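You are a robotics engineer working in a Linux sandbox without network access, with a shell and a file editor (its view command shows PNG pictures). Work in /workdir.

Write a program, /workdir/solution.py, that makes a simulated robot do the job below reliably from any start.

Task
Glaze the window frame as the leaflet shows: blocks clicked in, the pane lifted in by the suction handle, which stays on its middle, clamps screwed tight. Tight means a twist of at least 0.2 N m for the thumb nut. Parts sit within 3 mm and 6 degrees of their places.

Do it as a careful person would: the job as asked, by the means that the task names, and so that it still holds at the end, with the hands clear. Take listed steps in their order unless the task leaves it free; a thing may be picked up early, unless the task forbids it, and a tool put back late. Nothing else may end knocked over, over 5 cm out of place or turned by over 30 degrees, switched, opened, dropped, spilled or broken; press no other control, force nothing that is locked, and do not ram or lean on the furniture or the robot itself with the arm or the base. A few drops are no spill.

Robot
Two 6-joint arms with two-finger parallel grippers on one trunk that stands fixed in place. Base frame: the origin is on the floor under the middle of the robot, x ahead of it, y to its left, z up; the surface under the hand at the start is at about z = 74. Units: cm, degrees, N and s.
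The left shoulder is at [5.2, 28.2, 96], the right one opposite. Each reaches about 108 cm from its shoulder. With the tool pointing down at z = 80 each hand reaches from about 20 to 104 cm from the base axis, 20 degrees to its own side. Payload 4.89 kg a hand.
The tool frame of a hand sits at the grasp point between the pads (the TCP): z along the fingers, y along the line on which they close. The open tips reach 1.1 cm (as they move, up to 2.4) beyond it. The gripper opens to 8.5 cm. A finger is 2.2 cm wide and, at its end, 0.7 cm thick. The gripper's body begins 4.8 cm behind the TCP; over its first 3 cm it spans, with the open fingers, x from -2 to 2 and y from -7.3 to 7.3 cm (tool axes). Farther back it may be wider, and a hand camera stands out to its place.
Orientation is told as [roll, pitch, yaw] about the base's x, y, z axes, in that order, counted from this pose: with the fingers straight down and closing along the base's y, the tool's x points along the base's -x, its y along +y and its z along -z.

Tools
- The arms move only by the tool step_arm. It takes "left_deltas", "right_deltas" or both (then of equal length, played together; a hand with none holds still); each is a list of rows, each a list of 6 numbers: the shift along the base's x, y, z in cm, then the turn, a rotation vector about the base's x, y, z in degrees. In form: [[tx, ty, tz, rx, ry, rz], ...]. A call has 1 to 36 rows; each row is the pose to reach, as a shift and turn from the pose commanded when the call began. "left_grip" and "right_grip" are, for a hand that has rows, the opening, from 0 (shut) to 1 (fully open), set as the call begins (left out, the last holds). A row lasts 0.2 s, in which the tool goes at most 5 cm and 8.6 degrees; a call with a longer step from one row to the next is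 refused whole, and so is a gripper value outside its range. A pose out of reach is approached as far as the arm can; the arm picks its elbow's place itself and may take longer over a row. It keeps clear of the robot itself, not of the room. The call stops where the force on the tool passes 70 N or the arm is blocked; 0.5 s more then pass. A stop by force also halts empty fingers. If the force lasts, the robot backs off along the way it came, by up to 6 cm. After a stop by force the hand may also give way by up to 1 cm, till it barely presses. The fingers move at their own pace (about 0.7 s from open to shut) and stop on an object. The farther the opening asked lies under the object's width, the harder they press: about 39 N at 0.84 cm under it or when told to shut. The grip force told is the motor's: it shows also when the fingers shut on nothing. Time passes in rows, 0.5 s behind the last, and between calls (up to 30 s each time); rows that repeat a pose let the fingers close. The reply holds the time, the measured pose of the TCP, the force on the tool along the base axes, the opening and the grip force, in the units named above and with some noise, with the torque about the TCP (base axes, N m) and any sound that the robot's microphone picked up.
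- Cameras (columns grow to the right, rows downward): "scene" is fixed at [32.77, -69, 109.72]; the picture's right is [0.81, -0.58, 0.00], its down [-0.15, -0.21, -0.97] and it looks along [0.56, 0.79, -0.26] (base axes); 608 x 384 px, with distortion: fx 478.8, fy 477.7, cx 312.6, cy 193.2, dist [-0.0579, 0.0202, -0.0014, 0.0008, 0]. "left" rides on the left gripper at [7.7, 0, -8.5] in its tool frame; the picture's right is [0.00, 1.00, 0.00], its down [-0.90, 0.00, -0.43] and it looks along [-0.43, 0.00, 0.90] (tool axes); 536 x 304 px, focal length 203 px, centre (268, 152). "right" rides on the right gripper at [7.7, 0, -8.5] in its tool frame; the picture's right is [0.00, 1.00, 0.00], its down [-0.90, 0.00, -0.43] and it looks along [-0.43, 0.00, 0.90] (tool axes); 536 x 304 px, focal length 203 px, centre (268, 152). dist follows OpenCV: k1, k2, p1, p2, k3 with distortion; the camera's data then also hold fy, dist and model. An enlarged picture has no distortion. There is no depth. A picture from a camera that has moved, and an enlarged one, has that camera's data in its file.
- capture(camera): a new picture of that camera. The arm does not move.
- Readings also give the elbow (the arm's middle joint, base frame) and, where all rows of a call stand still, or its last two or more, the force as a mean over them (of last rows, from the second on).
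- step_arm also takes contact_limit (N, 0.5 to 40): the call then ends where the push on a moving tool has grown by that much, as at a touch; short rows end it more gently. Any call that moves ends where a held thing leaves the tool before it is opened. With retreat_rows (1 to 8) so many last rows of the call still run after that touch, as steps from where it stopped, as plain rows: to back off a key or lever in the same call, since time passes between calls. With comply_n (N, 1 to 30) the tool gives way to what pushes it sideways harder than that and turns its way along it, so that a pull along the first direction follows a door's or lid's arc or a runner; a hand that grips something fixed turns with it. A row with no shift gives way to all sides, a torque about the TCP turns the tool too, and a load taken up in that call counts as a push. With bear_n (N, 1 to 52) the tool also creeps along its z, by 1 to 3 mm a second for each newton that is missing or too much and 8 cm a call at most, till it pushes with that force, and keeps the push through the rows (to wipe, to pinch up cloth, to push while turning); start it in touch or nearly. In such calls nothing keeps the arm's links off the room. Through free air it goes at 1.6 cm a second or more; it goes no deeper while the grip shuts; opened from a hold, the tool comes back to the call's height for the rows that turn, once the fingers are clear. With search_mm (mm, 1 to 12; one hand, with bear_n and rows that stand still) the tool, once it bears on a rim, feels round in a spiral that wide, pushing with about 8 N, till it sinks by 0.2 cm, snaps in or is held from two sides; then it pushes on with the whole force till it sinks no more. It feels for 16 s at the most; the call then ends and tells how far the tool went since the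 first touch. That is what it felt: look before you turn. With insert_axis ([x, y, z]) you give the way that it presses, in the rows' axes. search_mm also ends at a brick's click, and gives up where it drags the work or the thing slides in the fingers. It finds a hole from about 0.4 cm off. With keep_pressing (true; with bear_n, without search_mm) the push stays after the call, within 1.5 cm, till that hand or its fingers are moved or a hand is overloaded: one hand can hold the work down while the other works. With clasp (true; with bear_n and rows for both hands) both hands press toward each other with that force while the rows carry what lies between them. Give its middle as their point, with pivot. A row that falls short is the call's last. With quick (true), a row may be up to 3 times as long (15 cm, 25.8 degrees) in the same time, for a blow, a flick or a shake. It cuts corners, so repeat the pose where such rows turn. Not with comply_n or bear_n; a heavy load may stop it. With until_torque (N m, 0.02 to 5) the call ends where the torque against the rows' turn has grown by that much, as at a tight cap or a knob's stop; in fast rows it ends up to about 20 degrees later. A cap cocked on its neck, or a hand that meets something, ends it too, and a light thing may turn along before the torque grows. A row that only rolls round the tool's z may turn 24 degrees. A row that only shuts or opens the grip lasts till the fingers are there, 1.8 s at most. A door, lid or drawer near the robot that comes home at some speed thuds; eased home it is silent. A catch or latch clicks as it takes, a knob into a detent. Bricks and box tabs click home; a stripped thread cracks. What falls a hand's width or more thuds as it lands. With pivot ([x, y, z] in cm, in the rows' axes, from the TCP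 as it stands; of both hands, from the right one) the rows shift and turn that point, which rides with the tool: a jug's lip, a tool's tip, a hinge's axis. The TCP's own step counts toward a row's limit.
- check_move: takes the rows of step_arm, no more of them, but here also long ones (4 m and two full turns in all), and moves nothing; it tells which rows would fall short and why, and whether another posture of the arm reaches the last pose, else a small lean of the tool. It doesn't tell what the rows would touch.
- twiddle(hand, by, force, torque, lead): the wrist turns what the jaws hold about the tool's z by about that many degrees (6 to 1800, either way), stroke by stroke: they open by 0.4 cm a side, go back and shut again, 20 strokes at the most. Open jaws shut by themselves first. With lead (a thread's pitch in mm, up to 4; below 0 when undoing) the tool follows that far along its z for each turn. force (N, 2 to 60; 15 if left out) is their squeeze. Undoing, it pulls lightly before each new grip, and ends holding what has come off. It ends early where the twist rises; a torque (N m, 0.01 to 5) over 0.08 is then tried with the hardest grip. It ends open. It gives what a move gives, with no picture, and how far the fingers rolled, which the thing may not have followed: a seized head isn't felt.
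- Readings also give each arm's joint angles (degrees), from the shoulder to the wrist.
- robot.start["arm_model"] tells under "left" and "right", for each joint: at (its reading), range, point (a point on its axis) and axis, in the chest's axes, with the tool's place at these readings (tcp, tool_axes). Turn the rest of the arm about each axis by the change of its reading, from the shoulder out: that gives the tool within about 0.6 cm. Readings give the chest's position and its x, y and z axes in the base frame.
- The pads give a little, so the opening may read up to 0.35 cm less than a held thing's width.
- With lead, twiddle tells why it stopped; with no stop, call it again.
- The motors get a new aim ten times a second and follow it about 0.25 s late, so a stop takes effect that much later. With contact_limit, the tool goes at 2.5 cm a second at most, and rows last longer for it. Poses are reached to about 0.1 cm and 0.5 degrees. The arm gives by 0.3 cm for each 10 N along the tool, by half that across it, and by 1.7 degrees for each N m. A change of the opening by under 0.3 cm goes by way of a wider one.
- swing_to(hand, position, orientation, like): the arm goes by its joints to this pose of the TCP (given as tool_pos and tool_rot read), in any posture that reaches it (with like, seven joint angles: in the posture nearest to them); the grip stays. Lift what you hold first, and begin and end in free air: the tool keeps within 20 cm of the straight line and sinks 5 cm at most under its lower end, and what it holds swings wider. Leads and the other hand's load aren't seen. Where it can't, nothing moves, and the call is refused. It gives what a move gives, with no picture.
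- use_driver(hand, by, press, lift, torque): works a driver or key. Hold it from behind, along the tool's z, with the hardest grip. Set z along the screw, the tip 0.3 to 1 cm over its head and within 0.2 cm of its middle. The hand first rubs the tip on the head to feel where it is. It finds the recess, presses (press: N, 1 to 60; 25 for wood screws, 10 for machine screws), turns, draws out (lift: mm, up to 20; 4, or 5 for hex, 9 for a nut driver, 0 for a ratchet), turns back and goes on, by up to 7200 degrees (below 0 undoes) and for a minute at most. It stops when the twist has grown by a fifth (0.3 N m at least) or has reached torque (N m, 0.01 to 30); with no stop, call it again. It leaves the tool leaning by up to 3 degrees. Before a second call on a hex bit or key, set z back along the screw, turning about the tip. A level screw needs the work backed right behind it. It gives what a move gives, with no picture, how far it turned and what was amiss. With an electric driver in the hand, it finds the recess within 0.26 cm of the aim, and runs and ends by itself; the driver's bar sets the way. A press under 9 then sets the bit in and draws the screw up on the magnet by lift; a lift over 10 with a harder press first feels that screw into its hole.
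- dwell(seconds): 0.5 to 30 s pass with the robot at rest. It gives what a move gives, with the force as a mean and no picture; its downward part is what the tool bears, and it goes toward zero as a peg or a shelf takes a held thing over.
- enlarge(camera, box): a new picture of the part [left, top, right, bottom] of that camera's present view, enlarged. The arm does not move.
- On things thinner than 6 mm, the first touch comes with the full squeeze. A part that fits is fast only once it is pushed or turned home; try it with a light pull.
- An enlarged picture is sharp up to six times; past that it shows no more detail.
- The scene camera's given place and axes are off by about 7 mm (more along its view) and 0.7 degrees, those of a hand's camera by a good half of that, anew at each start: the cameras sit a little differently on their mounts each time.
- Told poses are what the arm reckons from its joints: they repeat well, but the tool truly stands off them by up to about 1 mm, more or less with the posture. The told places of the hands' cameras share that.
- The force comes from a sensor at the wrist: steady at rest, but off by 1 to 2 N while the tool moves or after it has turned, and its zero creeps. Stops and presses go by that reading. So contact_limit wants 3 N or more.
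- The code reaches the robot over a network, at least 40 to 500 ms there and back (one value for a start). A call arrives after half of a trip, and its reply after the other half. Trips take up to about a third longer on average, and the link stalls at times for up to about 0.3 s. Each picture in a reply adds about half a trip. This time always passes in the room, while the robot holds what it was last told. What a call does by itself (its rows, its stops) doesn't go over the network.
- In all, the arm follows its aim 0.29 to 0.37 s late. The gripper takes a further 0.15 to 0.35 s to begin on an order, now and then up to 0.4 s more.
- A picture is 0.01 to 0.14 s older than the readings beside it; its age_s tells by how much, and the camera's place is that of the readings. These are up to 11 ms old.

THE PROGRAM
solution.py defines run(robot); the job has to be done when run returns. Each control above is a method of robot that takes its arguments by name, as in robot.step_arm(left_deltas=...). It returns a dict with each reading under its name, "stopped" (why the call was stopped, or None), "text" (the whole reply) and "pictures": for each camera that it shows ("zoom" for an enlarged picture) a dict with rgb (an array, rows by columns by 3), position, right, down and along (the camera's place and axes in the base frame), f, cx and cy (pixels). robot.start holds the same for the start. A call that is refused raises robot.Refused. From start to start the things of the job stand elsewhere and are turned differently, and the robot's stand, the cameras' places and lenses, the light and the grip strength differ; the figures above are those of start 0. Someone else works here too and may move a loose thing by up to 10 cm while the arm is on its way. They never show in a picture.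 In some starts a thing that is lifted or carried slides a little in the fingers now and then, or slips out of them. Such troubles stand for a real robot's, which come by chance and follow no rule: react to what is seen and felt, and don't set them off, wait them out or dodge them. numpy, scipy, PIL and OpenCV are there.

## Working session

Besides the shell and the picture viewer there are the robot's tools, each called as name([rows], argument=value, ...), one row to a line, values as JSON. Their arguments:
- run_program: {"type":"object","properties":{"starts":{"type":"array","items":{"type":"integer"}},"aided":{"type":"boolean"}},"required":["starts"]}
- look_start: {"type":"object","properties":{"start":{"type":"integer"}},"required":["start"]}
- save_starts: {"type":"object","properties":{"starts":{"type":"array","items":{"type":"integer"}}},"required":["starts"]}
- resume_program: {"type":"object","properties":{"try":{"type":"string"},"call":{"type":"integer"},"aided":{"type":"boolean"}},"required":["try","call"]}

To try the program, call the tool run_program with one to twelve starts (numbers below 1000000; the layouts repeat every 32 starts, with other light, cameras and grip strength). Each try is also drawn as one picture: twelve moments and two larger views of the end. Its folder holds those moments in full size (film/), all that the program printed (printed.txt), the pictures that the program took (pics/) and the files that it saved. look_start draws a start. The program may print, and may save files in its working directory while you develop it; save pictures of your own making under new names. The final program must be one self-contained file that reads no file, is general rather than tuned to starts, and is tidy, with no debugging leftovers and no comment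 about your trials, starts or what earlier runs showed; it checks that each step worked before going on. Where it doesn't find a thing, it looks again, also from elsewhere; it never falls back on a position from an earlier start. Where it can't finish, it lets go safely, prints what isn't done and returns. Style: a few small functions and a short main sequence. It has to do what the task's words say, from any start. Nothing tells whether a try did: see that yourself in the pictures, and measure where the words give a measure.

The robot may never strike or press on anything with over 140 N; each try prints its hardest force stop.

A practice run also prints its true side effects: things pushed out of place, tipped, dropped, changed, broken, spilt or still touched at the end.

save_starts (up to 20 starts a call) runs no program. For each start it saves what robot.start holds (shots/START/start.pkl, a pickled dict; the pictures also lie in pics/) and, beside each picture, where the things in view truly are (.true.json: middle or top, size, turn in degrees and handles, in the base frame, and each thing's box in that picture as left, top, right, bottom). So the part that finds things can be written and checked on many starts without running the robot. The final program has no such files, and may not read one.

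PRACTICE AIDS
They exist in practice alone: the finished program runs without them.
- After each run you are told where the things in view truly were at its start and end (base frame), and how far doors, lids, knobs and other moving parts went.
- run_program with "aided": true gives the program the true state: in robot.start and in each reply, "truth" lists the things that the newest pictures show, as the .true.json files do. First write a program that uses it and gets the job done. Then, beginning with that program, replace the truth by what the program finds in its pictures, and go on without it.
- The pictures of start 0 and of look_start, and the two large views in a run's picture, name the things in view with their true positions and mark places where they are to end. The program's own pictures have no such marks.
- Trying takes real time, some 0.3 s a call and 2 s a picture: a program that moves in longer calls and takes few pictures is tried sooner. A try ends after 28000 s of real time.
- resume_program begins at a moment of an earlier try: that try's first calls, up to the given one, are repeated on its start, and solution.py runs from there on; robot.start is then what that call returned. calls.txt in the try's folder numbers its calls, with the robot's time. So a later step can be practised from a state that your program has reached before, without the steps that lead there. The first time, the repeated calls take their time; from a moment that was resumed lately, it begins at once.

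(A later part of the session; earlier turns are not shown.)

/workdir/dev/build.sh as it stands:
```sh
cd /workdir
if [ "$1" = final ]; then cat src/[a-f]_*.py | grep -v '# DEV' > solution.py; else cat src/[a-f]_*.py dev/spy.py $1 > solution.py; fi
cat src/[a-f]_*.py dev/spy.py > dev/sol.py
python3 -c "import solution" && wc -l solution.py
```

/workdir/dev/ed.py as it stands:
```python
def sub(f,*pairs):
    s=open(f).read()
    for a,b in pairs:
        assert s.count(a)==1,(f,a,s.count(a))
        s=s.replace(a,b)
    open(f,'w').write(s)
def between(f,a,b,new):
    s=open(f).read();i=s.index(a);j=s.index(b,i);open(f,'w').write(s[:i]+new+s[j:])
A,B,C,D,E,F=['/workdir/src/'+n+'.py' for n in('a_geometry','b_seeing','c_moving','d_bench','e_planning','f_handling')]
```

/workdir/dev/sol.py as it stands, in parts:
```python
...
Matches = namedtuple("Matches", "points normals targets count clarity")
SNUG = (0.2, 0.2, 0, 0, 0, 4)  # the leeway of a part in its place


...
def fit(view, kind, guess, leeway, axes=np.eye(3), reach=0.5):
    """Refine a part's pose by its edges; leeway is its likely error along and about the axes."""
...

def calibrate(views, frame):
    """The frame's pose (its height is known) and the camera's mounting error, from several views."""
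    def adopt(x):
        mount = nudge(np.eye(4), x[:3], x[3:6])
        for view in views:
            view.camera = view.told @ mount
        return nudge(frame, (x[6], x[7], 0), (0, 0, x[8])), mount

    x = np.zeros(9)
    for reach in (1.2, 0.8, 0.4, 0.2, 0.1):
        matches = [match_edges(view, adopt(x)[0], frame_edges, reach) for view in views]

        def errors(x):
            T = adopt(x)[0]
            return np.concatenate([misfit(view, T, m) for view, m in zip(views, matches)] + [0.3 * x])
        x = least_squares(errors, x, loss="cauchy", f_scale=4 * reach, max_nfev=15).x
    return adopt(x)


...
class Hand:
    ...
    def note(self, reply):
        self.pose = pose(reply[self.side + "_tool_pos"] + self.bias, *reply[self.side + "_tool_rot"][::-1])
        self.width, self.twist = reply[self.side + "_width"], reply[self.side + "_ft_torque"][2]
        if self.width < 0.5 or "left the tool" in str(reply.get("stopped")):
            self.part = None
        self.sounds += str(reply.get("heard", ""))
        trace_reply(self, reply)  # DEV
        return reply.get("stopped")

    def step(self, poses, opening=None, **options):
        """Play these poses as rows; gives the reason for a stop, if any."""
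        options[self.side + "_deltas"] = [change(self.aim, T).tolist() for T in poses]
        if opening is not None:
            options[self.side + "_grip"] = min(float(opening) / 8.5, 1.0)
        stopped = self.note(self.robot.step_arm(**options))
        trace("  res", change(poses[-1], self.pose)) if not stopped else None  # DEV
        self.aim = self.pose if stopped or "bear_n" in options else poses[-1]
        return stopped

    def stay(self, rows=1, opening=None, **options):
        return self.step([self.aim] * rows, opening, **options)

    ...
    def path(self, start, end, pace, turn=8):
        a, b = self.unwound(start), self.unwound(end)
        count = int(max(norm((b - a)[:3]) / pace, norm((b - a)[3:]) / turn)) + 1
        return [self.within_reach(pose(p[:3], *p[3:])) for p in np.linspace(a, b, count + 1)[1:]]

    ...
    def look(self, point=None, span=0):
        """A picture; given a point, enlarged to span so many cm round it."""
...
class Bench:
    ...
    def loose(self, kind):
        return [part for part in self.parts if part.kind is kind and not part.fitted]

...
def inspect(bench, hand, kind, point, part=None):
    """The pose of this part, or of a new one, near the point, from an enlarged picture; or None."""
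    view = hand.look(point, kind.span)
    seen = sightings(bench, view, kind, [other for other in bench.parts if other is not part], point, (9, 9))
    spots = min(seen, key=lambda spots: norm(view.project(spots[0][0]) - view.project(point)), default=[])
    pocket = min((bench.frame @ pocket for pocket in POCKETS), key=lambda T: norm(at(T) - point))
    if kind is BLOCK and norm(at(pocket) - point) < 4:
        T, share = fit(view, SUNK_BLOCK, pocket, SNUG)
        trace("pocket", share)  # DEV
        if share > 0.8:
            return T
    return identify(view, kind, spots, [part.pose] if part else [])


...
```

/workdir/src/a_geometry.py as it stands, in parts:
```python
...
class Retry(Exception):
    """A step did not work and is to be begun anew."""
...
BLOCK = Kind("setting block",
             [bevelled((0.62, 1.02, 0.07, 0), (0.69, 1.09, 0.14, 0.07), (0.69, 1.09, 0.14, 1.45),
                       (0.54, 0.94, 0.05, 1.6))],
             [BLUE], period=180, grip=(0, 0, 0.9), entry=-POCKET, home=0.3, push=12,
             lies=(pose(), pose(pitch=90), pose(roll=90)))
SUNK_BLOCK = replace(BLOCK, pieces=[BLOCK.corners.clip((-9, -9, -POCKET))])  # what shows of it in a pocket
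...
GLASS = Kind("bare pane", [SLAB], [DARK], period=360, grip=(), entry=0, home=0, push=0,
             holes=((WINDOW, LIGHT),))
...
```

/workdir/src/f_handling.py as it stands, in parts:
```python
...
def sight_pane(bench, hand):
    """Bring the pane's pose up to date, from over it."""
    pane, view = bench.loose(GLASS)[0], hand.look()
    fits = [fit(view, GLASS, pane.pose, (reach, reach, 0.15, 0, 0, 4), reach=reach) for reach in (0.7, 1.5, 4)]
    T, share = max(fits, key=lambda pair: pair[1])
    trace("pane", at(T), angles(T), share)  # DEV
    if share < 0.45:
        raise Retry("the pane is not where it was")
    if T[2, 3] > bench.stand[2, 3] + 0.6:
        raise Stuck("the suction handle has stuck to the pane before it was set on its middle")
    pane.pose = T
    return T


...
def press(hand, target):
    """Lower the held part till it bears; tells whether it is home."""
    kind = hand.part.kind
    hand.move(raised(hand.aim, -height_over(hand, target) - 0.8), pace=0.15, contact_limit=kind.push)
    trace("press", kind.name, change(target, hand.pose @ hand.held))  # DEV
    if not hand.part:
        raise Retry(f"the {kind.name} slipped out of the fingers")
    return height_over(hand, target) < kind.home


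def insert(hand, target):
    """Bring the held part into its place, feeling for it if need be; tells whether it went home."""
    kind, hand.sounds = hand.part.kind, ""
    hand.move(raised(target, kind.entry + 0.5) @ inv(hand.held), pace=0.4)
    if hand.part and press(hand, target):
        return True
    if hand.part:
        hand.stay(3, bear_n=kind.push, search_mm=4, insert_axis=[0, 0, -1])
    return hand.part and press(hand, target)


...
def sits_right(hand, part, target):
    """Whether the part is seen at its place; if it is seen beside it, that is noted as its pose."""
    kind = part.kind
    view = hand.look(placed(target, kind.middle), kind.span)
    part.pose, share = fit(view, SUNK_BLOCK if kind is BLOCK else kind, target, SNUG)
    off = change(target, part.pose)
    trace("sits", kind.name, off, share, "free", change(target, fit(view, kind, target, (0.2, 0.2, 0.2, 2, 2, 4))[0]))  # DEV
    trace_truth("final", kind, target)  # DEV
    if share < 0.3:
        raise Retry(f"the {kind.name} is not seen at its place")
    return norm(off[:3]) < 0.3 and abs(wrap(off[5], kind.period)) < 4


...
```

View /workdir/tmp/m.png

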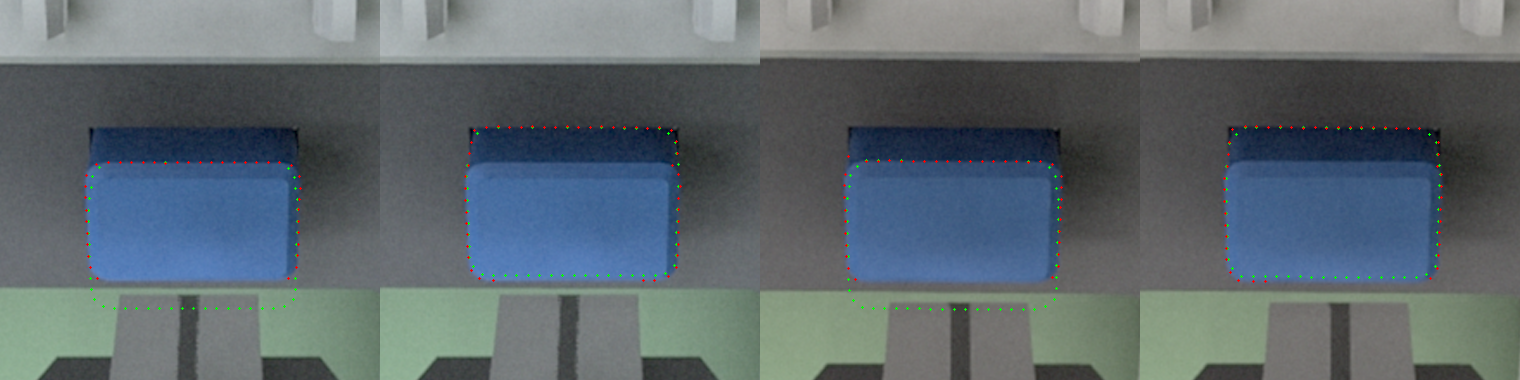

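```bash
cd /workdir && python3 - <<'E'
import sys;sys.path.insert(0,'dev')
from ed import *
sub(C,('''        if self.width < 0.5 or "left the tool" in str(reply.get("stopped")):
            self.part = None
''',''),
('''        self.aim = self.pose if stopped or "bear_n" in options else poses[-1]
''','''        self.aim = self.pose if stopped or "bear_n" in options else poses[-1]
        if self.part and (self.width < 0.5 or "left the tool" in str(stopped)):
            lost, self.part = self.part, None
            raise Retry(f"the {lost.kind.name} slipped out of the fingers")
'''))
sub(B,('''def calibrate(views''','''def best_fit(view, kind, guess, leeway=(0.2, 0.2, 0, 0, 0, 4), reaches=(0.25, 0.5)):
    """The best of several fits of a part that lies flat, close to the guess unless told otherwise."""
    return max((fit(view, kind, guess, leeway, reach=reach) for reach in reaches), key=lambda pair: pair[1])


def calibrate(views'''),
('''SNUG = (0.2, 0.2, 0, 0, 0, 4)  # the leeway of a part in its place
''',''))
sub(D,('fit(view, SUNK_BLOCK, pocket, SNUG)','best_fit(view, SUNK_BLOCK, pocket)'))
sub(F,('fit(view, SUNK_BLOCK if kind is BLOCK else kind, target, SNUG)','best_fit(view, SUNK_BLOCK if kind is BLOCK else kind, target)'),
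('''    pane, view = bench.loose(GLASS)[0], hand.look()
    fits = [fit(view, GLASS, pane.pose, (reach, reach, 0.15, 0, 0, 4), reach=reach) for reach in (0.7, 1.5, 4)]
    T, share = max(fits, key=lambda pair: pair[1])
''','''    pane = bench.loose(GLASS)[0]
    T, share = best_fit(hand.look(), GLASS, pane.pose, (2, 2, 0.15, 0, 0, 4), (0.7, 1.5, 4))
'''),
('''    if not hand.part:
        raise Retry(f"the {kind.name} slipped out of the fingers")
''',''),
('''    if hand.part and press(hand, target):
        return True
    if hand.part:
        hand.stay(3, bear_n=kind.push, search_mm=4, insert_axis=[0, 0, -1])
    return hand.part and press(hand, target)
''','''    if press(hand, target):
        return True
    hand.stay(3, bear_n=kind.push, search_mm=4, insert_axis=[0, 0, -1])
    return press(hand, target)
'''))
E
sh dev/build.sh; grep -n "hand.part\|self.part\b" src/*.py | grep -v DEV | cut -c1-170; cat dev/x_drop.py; grep -h "left the tool" runs/0{19,25,29}_*/trace.txt | cut -c1-250
```

```text
1260 solution.py
src/c_moving.py:36:        self.part = self.held = None  # what it holds, and that part's pose in the hand
src/c_moving.py:56:        if self.part and (self.width < 0.5 or "left the tool" in str(stopped)):
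src/c_moving.py:57:            lost, self.part = self.part, None
src/c_moving.py:114:        self.part = None
src/d_bench.py:73:        relief, width = self.relief(1.5, [hand.part]), max(hand.width, opening or 0)
src/d_bench.py:74:        load = placed(hand.held, filled(hand.part.kind.corners)) if hand.part else np.zeros((1, 3))
src/d_bench.py:77:        z = maximum_filter1d([T[2, 3] + max(0.9 - gap, 0) for T, gap in zip(way, gaps)], 3 if hand.part else 7)
src/d_bench.py:80:        stopped = hand.move(way[0], *way[::1 if hand.part else 2], way[-1], way[-1], goal,
src/d_bench.py:81:                            pace=3 if hand.part else 6, opening=opening, quick=not hand.part)
src/e_planning.py:21:        eye = placed(raised(self.part.pose @ self.hold, HOVER), CAMERA)
src/e_planning.py:22:        return relief.gap(np.linspace(self.part.middle, eye, 30)[3:]) > 0
src/f_handling.py:52:    hand.part, hand.held = part, inv(grip.hold)
src/f_handling.py:59:    kind, guess = hand.part.kind, hand.pose @ hand.held
src/f_handling.py:81:    hand.part.pose = target
src/f_handling.py:82:    hand.move(raised(target, -0.6) @ inv(hand.held), pace=0.3, contact_limit=hand.part.kind.push)
src/f_handling.py:88:    kind = hand.part.kind
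src/f_handling.py:96:    kind, hand.sounds = hand.part.kind, ""
src/f_handling.py:119:    grip, relief = Grip(hand, hand.part, inv(hand.held), hand.width, 0), bench.relief(0.2, [hand.part])
src/f_handling.py:121:    seat, hand.part = nudge(target, change(target, hand.pose @ hand.held)[:3] * (1, 1, 0)), None
src/f_handling.py:164:    part, kind = hand.part, hand.part.kind
src/f_handling.py:191:    if hand.part:
src/f_handling.py:192:        set_down(bench, hand, hand.part.pose)
real_run = run
def run(robot):
    SPY['short'] = 1
    inject(robot, {'setting block': 0.4, 'glass clamp': 0.4, 'thumb nut': 0.6, 'suction handle': 0.6, 'pane': 0.3})
    real_run(robot)
[163s c104 p52]   . r [78.12, -21.82, 83.24] [-0.5, 0.5, 28.8] F [0.5, 0.0, -0.4] T [-0.01, 0.07, -0.01] w 0.0 29.3 n=21 stopped in row 11 (right hand): the held thing left the tool; the commanded pose is now the measured one
[163s c104 p52] RETRY stopped in row 11 (right hand): the held thing left the tool; the commanded pose is now the measured one
[410s c191 p71]   . r [92.5, -24.59, 79.45] [0.4, 29.9, -88.7] F [0.5, -0.2, 2.1] T [-0.23, 0.07, 0.01] w 0.0 15.0 n=29 stops so far: 1, the hardest at 70 N | stopped in row 11 (right hand): the held thing left the tool; the commanded pose is now the
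[410s c191 p71] RETRY stopped in row 11 (right hand): the held thing left the tool; the commanded pose is now the measured one
[242s c135 p48]   . r [89.09, -23.47, 82.94] [0.3, -14.7, 28.8] F [0.2, -1.2, -1.1] T [0.14, 0.03, 0.04] w 0.0 33.0 n=21 stopped in row 12 (right hand): the held thing left the tool; the commanded pose is now the measured one
[242s c135 p48] RETRY stopped in row 12 (right hand): the held thing left the tool; the commanded pose is now the measured one
[438s c224 p74]   . r [87.53, -15.29, 82.71] [0.0, -2.3, 28.9] F [0.5, 2.8, 0.3] T [-0.5, 0.05, -0.08] w 0.0 35.2 n=33 stopped in row 13 (right hand): the held thing left the tool; the commanded pose is now the measured one
[438s c224 p74] RETRY stopped in row 13 (right hand): the held thing left the tool; the commanded pose is now the measured one
[1147s c526 p95]   . r [77.04, -28.74, 81.39] [-0.4, -0.3, 66.3] F [0.3, 3.4, 0.0] T [-0.6, 0.01, -0.09] w 0.0 32.7 n=30 stopped in row 14 (right hand): the held thing left the tool; the commanded pose is now the measured one
[1147s c526 p95] RETRY stopped in row 14 (right hand): the held thing left the tool; the commanded pose is now the measured one
[874s c421 p78]   . r [78.06, -48.48, 79.03] [0.0, -0.1, -17.6] F [0.0, -0.2, -0.9] T [0.04, -0.03, -0.01] w 0.0 11.7 n=31 stopped in row 3 (right hand): the held thing left the tool; the commanded pose is now the measured one
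[874s c421 p78] RETRY stopped in row 3 (right hand): the held thing left the tool; the commanded pose is now the measured one
[309s c147 p51]   . r [88.25, -44.61, 81.05] [-0.3, -10.1, -41.6] F [0.9, 0.1, 0.1] T [-0.03, 0.15, -0.03] w 0.0 34.3 n=27 stopped in row 11 (right hand): the held thing left the tool; the commanded pose is now the measured one
[309s c147 p51] RETRY stopped in row 11 (right hand): the held thing left the tool; the commanded pose is now the measured one
```

run_program(starts=[162,168,172,174,175,192,194,195,198,200,202,206], aided=true)

```text
start 162: the program ran to its end; ended at 1414 s after 569 calls; force stops 0; side effects: none; picture: runs/030_start162/film.png
truly, at the start (base frame, cm): black-edged pane middle [89.5, 31.3, 78.7], turned -90.0 degrees; suction handle middle [68.6, 17.7, 76.6], turned 63.0 degrees; glass clamp middle [106.8, -13.8, 74.6], turned -56.0 degrees; glass clamp middle [90.3, -34.3, 74.6], turned -127.0 degrees; glass clamp middle [94.7, -23.4, 74.6], turned -141.0 degrees; glass clamp middle [103.6, -31.0, 74.6], turned 73.0 degrees; setting block middle [86.9, -22.3, 74.8], turned 49.0 degrees; thumb nut middle [74.8, -23.2, 74.8], turned 34.0 degrees; setting block middle [80.6, -21.7, 74.8], turned -2.0 degrees; thumb nut middle [78.9, -37.5, 74.8], turned -21.0 degrees; setting block middle [67.5, -20.0, 74.8], turned 120.0 degrees; thumb nut middle [67.9, -15.3, 74.8], turned 123.0 degrees; setting block middle [77.5, -28.3, 74.8], turned -101.0 degrees; thumb nut middle [84.5, -47.3, 74.8], turned 157.0 degrees
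truly, at the end (base frame, cm): black-edged pane middle [85.5, 0.4, 78.9], turned -90.0 degrees; suction handle middle [85.5, 1.0, 81.7], turned 90.0 degrees; glass clamp middle [77.0, -5.0, 79.7], turned -90.0 degrees; glass clamp middle [93.9, -3.0, 79.7], turned 90.0 degrees; glass clamp middle [77.1, 5.6, 79.7], turned -90.0 degrees; glass clamp middle [93.9, 5.6, 79.7], turned 90.0 degrees; setting block middle [79.8, 5.6, 77.9], turned 91.0 degrees; thumb nut middle [95.2, -3.0, 81.1], turned 75.0 degrees; setting block middle [79.8, -5.0, 77.9], turned -90.0 degrees; thumb nut middle [95.2, 5.6, 81.1], turned 145.0 degrees; setting block middle [91.2, -3.0, 77.9], turned -90.0 degrees; thumb nut middle [75.8, -5.0, 81.1], turned -158.0 degrees
All parts are fitted.
clock 1413.3 calls 569 pics 72 cpu 53

start 168: the program ran to its end; ended at 1386 s after 551 calls; force stops 0; side effects: none; picture: runs/030_start168/film.png
truly, at the start (base frame, cm): black-edged pane middle [89.5, 21.3, 78.7], turned -90.0 degrees; suction handle middle [72.9, 19.4, 76.9], turned 105.0 degrees; glass clamp middle [94.0, -33.1, 74.6], turned 100.0 degrees; glass clamp middle [87.1, -40.3, 74.6], turned 119.0 degrees; glass clamp middle [93.3, -48.0, 74.6], turned 96.0 degrees; glass clamp middle [101.2, -48.7, 74.6], turned -29.0 degrees; setting block middle [83.3, -30.3, 74.8], turned -109.0 degrees; thumb nut middle [81.6, -59.4, 74.8], turned -76.0 degrees; setting block middle [69.3, -23.3, 74.8], turned -48.0 degrees; thumb nut middle [68.1, -27.6, 74.8], turned -179.0 degrees; setting block middle [75.3, -33.9, 74.8], turned 79.0 degrees; thumb nut middle [82.4, -47.0, 74.8], turned 125.0 degrees; setting block middle [71.8, -38.1, 74.8], turned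 -51.0 degrees; thumb nut middle [72.1, -45.8, 74.8], turned -77.0 degrees
truly, at the end (base frame, cm): black-edged pane middle [85.5, -9.6, 78.9], turned -90.0 degrees; suction handle middle [85.5, -8.9, 81.7], turned 91.0 degrees; glass clamp middle [77.1, -14.9, 79.7], turned -90.0 degrees; glass clamp middle [93.9, -4.3, 79.7], turned 90.0 degrees; glass clamp middle [94.0, -13.0, 79.7], turned 90.0 degrees; glass clamp middle [77.1, -4.4, 79.7], turned -90.0 degrees; thumb nut middle [75.8, -15.0, 81.1], turned 97.0 degrees; setting block middle [91.2, -13.0, 77.9], turned -90.0 degrees; thumb nut middle [95.2, -4.4, 81.1], turned 118.0 degrees; thumb nut middle [75.8, -4.4, 81.1], turned -72.0 degrees; thumb nut middle [95.2, -13.0, 81.1], turned -23.0 degrees
All parts are fitted.
clock 1386.1 calls 551 pics 73 cpu 51

start 172: the program ran to its end; ended at 1242 s after 504 calls; force stops 0; side effects: none; picture: runs/030_start172/film.png
truly, at the start (base frame, cm): black-edged pane middle [84.5, 31.3, 78.7], turned -90.0 degrees; suction handle middle [70.5, 19.8, 76.6], turned 104.0 degrees; glass clamp middle [95.4, -23.5, 74.6], turned -170.0 degrees; glass clamp middle [100.9, -31.2, 74.6], turned -154.0 degrees; glass clamp middle [98.0, -39.2, 74.6], turned -66.0 degrees; glass clamp middle [90.9, -53.9, 74.6], turned -128.0 degrees; setting block middle [76.3, -20.6, 74.8], turned -123.0 degrees; thumb nut middle [64.9, -36.4, 74.8], turned 107.0 degrees; setting block middle [71.9, -25.3, 74.8], turned 124.0 degrees; thumb nut middle [65.3, -23.0, 74.8], turned 117.0 degrees; setting block middle [79.6, -33.2, 74.8], turned -103.0 degrees; thumb nut middle [84.8, -37.1, 74.8], turned 6.0 degrees; setting block middle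 [90.1, -34.3, 74.8], turned 42.0 degrees; thumb nut middle [86.9, -24.6, 74.8], turned -40.0 degrees
truly, at the end (base frame, cm): black-edged pane middle [80.5, 0.4, 78.9], turned -90.0 degrees; suction handle middle [80.5, 0.9, 81.7], turned -89.0 degrees; glass clamp middle [88.9, -2.9, 79.7], turned 90.0 degrees; glass clamp middle [72.2, -5.0, 79.7], turned -90.0 degrees; glass clamp middle [72.1, 5.6, 79.7], turned -90.0 degrees; glass clamp middle [88.9, 5.7, 79.7], turned 90.0 degrees; thumb nut middle [90.2, -3.0, 81.1], turned 179.0 degrees; thumb nut middle [90.2, 5.6, 81.1], turned 167.0 degrees; setting block middle [86.2, -3.0, 77.9], turned -90.0 degrees; setting block middle [74.8, -5.0, 77.9], turned 90.0 degrees; thumb nut middle [70.8, -5.0, 81.1], turned 104.0 degrees
All parts are fitted.
clock 1241.5 calls 504 pics 71 cpu 47

start 174: the program ran to its end; ended at 1218 s after 530 calls; force stops 0; side effects: none; picture: runs/030_start174/film.png
truly, at the start (base frame, cm): black-edged pane middle [84.5, 31.3, 78.7], turned -90.0 degrees; suction handle middle [65.0, 26.2, 76.9], turned 54.0 degrees; glass clamp middle [79.2, -23.9, 74.6], turned -35.0 degrees; glass clamp middle [89.0, -22.5, 74.6], turned 41.0 degrees; glass clamp middle [102.8, -28.9, 74.6], turned -140.0 degrees; glass clamp middle [74.1, -41.5, 74.6], turned -1.0 degrees; setting block middle [76.0, -18.1, 74.8], turned 21.0 degrees; thumb nut middle [64.2, -26.2, 74.8], turned 75.0 degrees; setting block middle [62.4, -17.5, 74.8], turned -114.0 degrees; thumb nut middle [86.1, -37.8, 74.8], turned 88.0 degrees; setting block middle [73.4, -23.1, 74.8], turned -48.0 degrees; thumb nut middle [68.5, -38.5, 74.8], turned 79.0 degrees; setting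 block middle [84.5, -29.4, 74.8], turned -88.0 degrees; thumb nut middle [101.1, -36.4, 74.8], turned 47.0 degrees
truly, at the end (base frame, cm): black-edged pane middle [80.4, 0.4, 78.9], turned -90.0 degrees; suction handle middle [80.5, 1.1, 81.7], turned 90.0 degrees; glass clamp middle [72.0, 5.7, 79.7], turned -90.0 degrees; glass clamp middle [72.2, -4.9, 79.7], turned -90.0 degrees; glass clamp middle [88.9, 5.7, 79.7], turned 90.0 degrees; setting block middle [74.8, -5.0, 77.9], turned 90.0 degrees; thumb nut middle [90.2, 5.6, 81.1], turned 115.0 degrees; setting block middle [86.2, -3.0, 77.9], turned -91.0 degrees; setting block middle [74.8, 5.6, 77.9], turned -90.0 degrees; thumb nut middle [70.8, -5.0, 81.1], turned -159.0 degrees
Beginning this step anew: the setting block is not where it was
All parts are fitted.
clock 1217.8 calls 530 pics 86 cpu 56

start 175: the program ran to its end; ended at 1118 s after 509 calls; force stops 0; side effects: none; picture: runs/030_start175/film.png
truly, at the start (base frame, cm): black-edged pane middle [84.5, 26.3, 78.7], turned -90.0 degrees; suction handle middle [63.9, 17.5, 76.6], turned -43.0 degrees; glass clamp middle [86.4, -27.9, 74.6], turned -93.0 degrees; glass clamp middle [87.2, -32.9, 74.6], turned -58.0 degrees; glass clamp middle [79.3, -40.6, 74.6], turned -5.0 degrees; glass clamp middle [91.7, -48.4, 74.6], turned 4.0 degrees; setting block middle [72.9, -26.7, 74.8], turned 111.0 degrees; thumb nut middle [66.3, -36.7, 74.8], turned -9.0 degrees; setting block middle [62.7, -17.4, 74.8], turned -126.0 degrees; thumb nut middle [60.8, -23.9, 74.8], turned -98.0 degrees; setting block middle [69.9, -30.9, 74.8], turned -128.0 degrees; thumb nut middle [66.4, -52.0, 74.8], turned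 36.0 degrees; setting block middle [80.5, -32.4, 74.8], turned -102.0 degrees; thumb nut middle [63.6, -46.1, 74.8], turned 175.0 degrees
truly, at the end (base frame, cm): black-edged pane middle [80.5, -4.7, 78.9], turned -90.0 degrees; suction handle middle [80.6, -4.0, 81.7], turned -90.0 degrees; glass clamp middle [88.9, 0.7, 79.7], turned 90.0 degrees; glass clamp middle [72.1, 0.6, 79.7], turned -90.0 degrees; glass clamp middle [88.9, -8.0, 79.7], turned 90.0 degrees; glass clamp middle [72.0, -10.0, 79.7], turned -90.0 degrees; setting block middle [74.8, 0.6, 77.9], turned 90.0 degrees; thumb nut middle [70.8, 0.6, 81.1], turned 156.0 degrees; setting block middle [86.2, 0.6, 77.9], turned -90.0 degrees; thumb nut middle [90.2, -8.0, 81.1], turned -20.0 degrees; setting block middle [86.2, -8.0, 77.9], turned -90.0 degrees; thumb nut middle [70.8, -10.0, 81.1], turned -153.0 degrees; thumb nut middle [90.2, 0.6, 81.1], turned -114.0 degrees
All parts are fitted.
clock 1117.6 calls 509 pics 70 cpu 44

start 192: the program ran to its end; ended at 1188 s after 507 calls; force stops 0; side effects: none; picture: runs/030_start192/film.png
truly, at the start (base frame, cm): black-edged pane middle [84.5, 41.3, 78.7], turned -90.0 degrees; suction handle middle [68.4, 34.8, 76.9], turned 173.0 degrees; glass clamp middle [91.8, -17.5, 74.6], turned 155.0 degrees; glass clamp middle [78.6, -20.2, 74.6], turned -83.0 degrees; glass clamp middle [101.4, -15.8, 74.6], turned 76.0 degrees; glass clamp middle [99.4, -25.0, 74.6], turned -61.0 degrees; setting block middle [78.9, -9.6, 74.8], turned -10.0 degrees; thumb nut middle [92.7, -31.7, 74.8], turned -56.0 degrees; setting block middle [63.8, 0.1, 74.8], turned -22.0 degrees; thumb nut middle [87.8, -24.2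, 74.8], turned -86.0 degrees; setting block middle [73.9, -12.4, 74.8], turned -62.0 degrees; thumb nut middle [62.0, -11.8, 74.8], turned 69.0 degrees; setting block middle [86.7, -14.9, 74.8], turned 145.0 degrees; thumb nut middle [78.1, -31.6, 74.8], turned 63.0 degrees
truly, at the end (base frame, cm): black-edged pane middle [80.4, 10.3, 78.9], turned -90.0 degrees; suction handle middle [80.5, 11.0, 81.7], turned -90.0 degrees; glass clamp middle [88.9, 7.0, 79.7], turned 90.0 degrees; glass clamp middle [88.9, 15.6, 79.7], turned 90.0 degrees; glass clamp middle [72.2, 5.0, 79.7], turned -90.0 degrees; glass clamp middle [72.0, 15.6, 79.7], turned -90.0 degrees; setting block middle [74.8, 15.6, 77.9], turned -90.0 degrees; thumb nut middle [70.8, 5.0, 81.1], turned 115.0 degrees; thumb nut middle [70.8, 15.6, 81.1], turned 82.0 degrees; setting block middle [86.2, 7.0, 77.9], turned -90.0 degrees; thumb nut middle [90.2, 15.6, 81.1], turned -128.0 degrees; setting block middle [74.8, 5.0, 77.9], turned 90.0 degrees; thumb nut middle [90.2, 7.0, 81.1], turned 110.0 degrees
Beginning this step anew: the glass clamp is not where it was
All parts are fitted.
clock 1188.4 calls 507 pics 82 cpu 57

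start 194: the program ran to its end; ended at 490 s after 257 calls; force stops 0; side effects: none; picture: runs/030_start194/film.png
truly, at the start (base frame, cm): black-edged pane middle [89.5, 31.3, 78.7], turned -90.0 degrees; suction handle middle [68.6, 17.7, 76.6], turned 63.0 degrees; glass clamp middle [106.8, -13.8, 74.6], turned -56.0 degrees; glass clamp middle [90.3, -34.3, 74.6], turned -127.0 degrees; glass clamp middle [94.7, -23.4, 74.6], turned -141.0 degrees; glass clamp middle [103.6, -31.0, 74.6], turned 73.0 degrees; setting block middle [86.9, -22.3, 74.8], turned 49.0 degrees; thumb nut middle [74.8, -23.2, 74.8], turned 34.0 degrees; setting block middle [80.6, -21.7, 74.8], turned -2.0 degrees; thumb nut middle [78.9, -37.5, 74.8], turned -21.0 degrees; setting block middle [67.5, -20.0, 74.8], turned 120.0 degrees; thumb nut middle [67.9, -15.3, 74.8], turned 123.0 degrees; setting block middle [77.5, -28.3, 74.8], turned -101.0 degrees; thumb nut middle [84.5, -47.3, 74.8], turned 157.0 degrees
truly, at the end (base frame, cm): black-edged pane middle [85.5, 0.4, 78.9], turned -90.0 degrees; suction handle middle [85.6, 1.0, 81.7], turned 90.0 degrees; glass clamp middle [106.8, -13.8, 74.6], turned -56.0 degrees; glass clamp middle [93.9, -3.0, 79.7], turned 90.0 degrees; glass clamp middle [77.1, 5.6, 79.7], turned -90.0 degrees; glass clamp middle [93.9, 5.7, 79.7], turned 90.0 degrees; thumb nut middle [74.8, -23.2, 74.8], turned 34.0 degrees; thumb nut middle [78.9, -37.5, 74.8], turned -21.0 degrees; setting block middle [91.2, 5.6, 77.9], turned 89.0 degrees; thumb nut middle [67.9, -15.3, 74.8], turned 123.0 degrees; setting block middle [91.2, -3.0, 77.9], turned -89.0 degrees; thumb nut middle [84.5, -47.3, 74.8], turned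 157.0 degrees
Beginning this step anew: the glass clamp is not seen at its place
Stopped: no glass clamp was found. Not fitted: glass clamp, thumb nut, thumb nut, thumb nut, thumb nut.
clock 490.0 calls 257 pics 97 cpu 42

start 195: the program ran to its end; ended at 1206 s after 534 calls; force stops 0; side effects: none; picture: runs/030_start195/film.png
truly, at the start (base frame, cm): black-edged pane middle [89.5, 26.3, 78.7], turned -90.0 degrees; suction handle middle [67.8, 14.8, 76.6], turned -98.0 degrees; glass clamp middle [99.0, -32.7, 74.6], turned 16.0 degrees; glass clamp middle [83.2, -47.6, 74.6], turned 91.0 degrees; glass clamp middle [106.4, -35.1, 74.6], turned 43.0 degrees; glass clamp middle [85.3, -59.3, 74.6], turned 31.0 degrees; setting block middle [88.5, -34.1, 74.8], turned 150.0 degrees; thumb nut middle [70.1, -31.9, 74.8], turned 123.0 degrees; setting block middle [81.0, -25.2, 74.8], turned 24.0 degrees; thumb nut middle [76.9, -50.0, 74.8], turned 108.0 degrees; setting block middle [83.2, -32.7, 74.8], turned 47.0 degrees; thumb nut middle [90.0, -47.8, 74.8], turned -133.0 degrees; setting block middle [85.4, -38.6, 74.8], turned -28.0 degrees; thumb nut middle [92.1, -26.1, 74.8], turned -11.0 degrees
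truly, at the end (base frame, cm): black-edged pane middle [85.5, -4.6, 78.9], turned -90.0 degrees; suction handle middle [85.5, -3.9, 81.7], turned -90.0 degrees; glass clamp middle [77.0, 0.6, 79.7], turned -89.0 degrees; glass clamp middle [93.9, 0.6, 79.7], turned 90.0 degrees; glass clamp middle [77.0, -9.9, 79.7], turned -90.0 degrees; glass clamp middle [93.9, -8.0, 79.7], turned 90.0 degrees; setting block middle [79.8, -10.0, 77.9], turned 90.0 degrees; thumb nut middle [95.2, 0.6, 81.1], turned 171.0 degrees; thumb nut middle [95.2, -8.0, 81.1], turned 177.0 degrees; setting block middle [91.2, 0.6, 77.9], turned 90.0 degrees; thumb nut middle [75.8, 0.6, 81.1], turned 34.0 degrees; thumb nut middle [75.8, -10.0, 81.1], turned 137.0 degrees
All parts are fitted.
clock 1206.0 calls 534 pics 72 cpu 50

start 198: the program ran to its end; ended at 1337 s after 575 calls; force stops 0; side effects: none; picture: runs/030_start198/film.png
truly, at the start (base frame, cm): black-edged pane middle [89.5, 21.3, 78.7], turned -90.0 degrees; suction handle middle [66.1, 6.3, 76.6], turned -176.0 degrees; glass clamp middle [100.7, -30.0, 74.6], turned 3.0 degrees; glass clamp middle [98.3, -39.0, 74.6], turned -34.0 degrees; glass clamp middle [83.7, -42.6, 74.6], turned 147.0 degrees; glass clamp middle [92.1, -51.1, 74.6], turned -78.0 degrees; setting block middle [84.6, -32.3, 74.8], turned 65.0 degrees; thumb nut middle [89.1, -35.2, 74.8], turned 23.0 degrees; setting block middle [68.4, -26.2, 74.8], turned 0.0 degrees; thumb nut middle [71.2, -50.8, 74.8], turned -41.0 degrees; setting block middle [71.1, -38.8, 74.8], turned -91.0 degrees; thumb nut middle [69.3, -30.4, 74.8], turned -26.0 degrees; setting block middle [76.7, -36.0, 74.8], turned -39.0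 degrees; thumb nut middle [101.6, -56.5, 74.8], turned -152.0 degrees
truly, at the end (base frame, cm): black-edged pane middle [85.5, -9.8, 78.9], turned -91.0 degrees; suction handle middle [85.5, -9.0, 81.7], turned 89.0 degrees; glass clamp middle [77.1, -15.0, 79.7], turned -90.0 degrees; glass clamp middle [77.0, -4.4, 79.7], turned -89.0 degrees; glass clamp middle [93.8, -4.3, 79.7], turned 90.0 degrees; glass clamp middle [93.9, -13.0, 79.7], turned 90.0 degrees; setting block middle [79.8, -15.0, 77.9], turned 90.0 degrees; thumb nut middle [75.8, -4.4, 81.1], turned 178.0 degrees; thumb nut middle [95.2, -13.0, 81.1], turned 30.0 degrees; thumb nut middle [95.2, -4.4, 81.1], turned 23.0 degrees; thumb nut middle [75.8, -15.0, 81.1], turned -26.0 degrees
All parts are fitted.
clock 1337.0 calls 575 pics 72 cpu 49

start 200: the program ran to its end; ended at 1246 s after 540 calls; force stops 0; side effects: none; picture: runs/030_start200/film.png
truly, at the start (base frame, cm): black-edged pane middle [89.5, 21.3, 78.7], turned -90.0 degrees; suction handle middle [72.9, 19.4, 76.9], turned 105.0 degrees; glass clamp middle [94.0, -33.1, 74.6], turned 100.0 degrees; glass clamp middle [87.1, -40.3, 74.6], turned 119.0 degrees; glass clamp middle [93.3, -48.0, 74.6], turned 96.0 degrees; glass clamp middle [101.2, -48.7, 74.6], turned -29.0 degrees; setting block middle [83.3, -30.3, 74.8], turned -109.0 degrees; thumb nut middle [81.6, -59.4, 74.8], turned -76.0 degrees; setting block middle [69.3, -23.3, 74.8], turned -48.0 degrees; thumb nut middle [68.1, -27.6, 74.8], turned -179.0 degrees; setting block middle [75.3, -33.9, 74.8], turned 79.0 degrees; thumb nut middle [82.4, -47.0, 74.8], turned 125.0 degrees; setting block middle [71.8, -38.1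, 74.8], turned -51.0 degrees; thumb nut middle [72.1, -45.8, 74.8], turned -77.0 degrees
truly, at the end (base frame, cm): black-edged pane middle [85.5, -9.6, 78.9], turned -90.0 degrees; suction handle middle [85.5, -9.0, 81.7], turned 90.0 degrees; glass clamp middle [77.1, -4.4, 79.7], turned -90.0 degrees; glass clamp middle [93.8, -4.3, 79.7], turned 90.0 degrees; glass clamp middle [93.9, -12.9, 79.7], turned 90.0 degrees; glass clamp middle [77.0, -15.0, 79.7], turned -90.0 degrees; setting block middle [79.8, -15.0, 77.9], turned -90.0 degrees; thumb nut middle [75.8, -4.4, 81.1], turned 72.0 degrees; setting block middle [91.2, -13.0, 77.9], turned -90.0 degrees; thumb nut middle [95.2, -4.4, 81.1], turned -143.0 degrees; thumb nut middle [75.8, -15.0, 81.1], turned -143.0 degrees; thumb nut middle [95.2, -13.0, 81.1], turned -24.0 degrees
Beginning this step anew: the thumb nut slipped out of the fingers
All parts are fitted.
clock 1245.6 calls 540 pics 74 cpu 51

start 202: the program ran to its end; ended at 1329 s after 536 calls; force stops 0; side effects: none; picture: runs/030_start202/film.png
truly, at the start (base frame, cm): black-edged pane middle [84.5, 31.3, 78.7], turned -90.0 degrees; suction handle middle [62.5, 14.9, 76.6], turned 19.0 degrees; glass clamp middle [93.7, -19.0, 74.6], turned 54.0 degrees; glass clamp middle [82.5, -33.7, 74.6], turned 157.0 degrees; glass clamp middle [103.1, -34.7, 74.6], turned 162.0 degrees; glass clamp middle [89.6, -48.4, 74.6], turned -180.0 degrees; setting block middle [76.9, -19.7, 74.8], turned -84.0 degrees; thumb nut middle [81.0, -43.7, 74.8], turned 88.0 degrees; setting block middle [82.4, -21.9, 74.8], turned -45.0 degrees; thumb nut middle [69.7, -26.7, 74.8], turned 128.0 degrees; setting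 block middle [62.7, -31.1, 74.8], turned -67.0 degrees; thumb nut middle [63.4, -4.6, 74.8], turned 136.0 degrees; setting block middle [77.0, -30.8, 74.8], turned 90.0 degrees; thumb nut middle [62.6, -15.8, 74.8], turned 1.0 degrees
truly, at the end (base frame, cm): black-edged pane middle [80.4, 0.4, 78.9], turned -90.0 degrees; suction handle middle [80.5, 1.0, 81.7], turned 91.0 degrees; glass clamp middle [72.1, -5.0, 79.7], turned -90.0 degrees; glass clamp middle [88.9, 5.6, 79.7], turned 90.0 degrees; glass clamp middle [72.1, 5.6, 79.7], turned -90.0 degrees; glass clamp middle [88.8, -3.0, 79.7], turned 90.0 degrees; thumb nut middle [70.8, -5.0, 81.1], turned -102.0 degrees; setting block middle [74.8, -5.0, 77.9], turned -90.0 degrees; thumb nut middle [70.8, 5.6, 81.1], turned -72.0 degrees; thumb nut middle [90.2, 5.6, 81.1], turned 104.0 degrees; setting block middle [86.2, -3.0, 77.9], turned 90.0 degrees; thumb nut middle [90.2, -3.0, 81.1], turned 37.0 degrees
All parts are fitted.
clock 1328.7 calls 536 pics 73 cpu 56

start 206: the program ran to its end; ended at 1460 s after 530 calls; force stops 0; side effects: none; picture: runs/030_start206/film.png
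truly, at the start (base frame, cm): black-edged pane middle [84.5, 31.3, 78.7], turned -90.0 degrees; suction handle middle [65.0, 26.2, 76.9], turned 54.0 degrees; glass clamp middle [79.2, -23.9, 74.6], turned -35.0 degrees; glass clamp middle [89.0, -22.5, 74.6], turned 41.0 degrees; glass clamp middle [102.8, -28.9, 74.6], turned -140.0 degrees; glass clamp middle [74.1, -41.5, 74.6], turned -1.0 degrees; setting block middle [76.0, -18.1, 74.8], turned 21.0 degrees; thumb nut middle [64.2, -26.2, 74.8], turned 75.0 degrees; setting block middle [62.4, -17.5, 74.8], turned -114.0 degrees; thumb nut middle [86.1, -37.8, 74.8], turned 88.0 degrees; setting block middle [73.4, -23.1, 74.8], turned -48.0 degrees; thumb nut middle [68.5, -38.5, 74.8], turned 79.0 degrees; setting block middle [84.5, -29.4, 74.8], turned -88.0 degrees; thumb nut middle [101.1, -36.4, 74.8], turned 47.0 degrees
truly, at the end (base frame, cm): black-edged pane middle [80.5, 0.4, 78.9], turned -90.0 degrees; suction handle middle [80.5, 0.9, 81.7], turned 90.0 degrees; glass clamp middle [88.8, 5.6, 79.7], turned 90.0 degrees; glass clamp middle [72.1, 5.6, 79.7], turned -90.0 degrees; glass clamp middle [72.1, -4.9, 79.7], turned -90.0 degrees; glass clamp middle [88.9, -2.9, 79.7], turned 90.0 degrees; setting block middle [74.8, -5.0, 77.9], turned 90.0 degrees; thumb nut middle [90.2, 5.6, 81.1], turned 119.0 degrees; thumb nut middle [70.8, 5.6, 81.1], turned -103.0 degrees; setting block middle [86.2, -3.0, 77.9], turned -90.0 degrees; thumb nut middle [90.2, -3.0, 81.1], turned 147.0 degrees; thumb nut middle [70.8, -5.0, 81.1], turned -166.0 degrees
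Beginning this step anew: the glass clamp did not go home
All parts are fitted.
clock 1459.6 calls 530 pics 85 cpu 52
```

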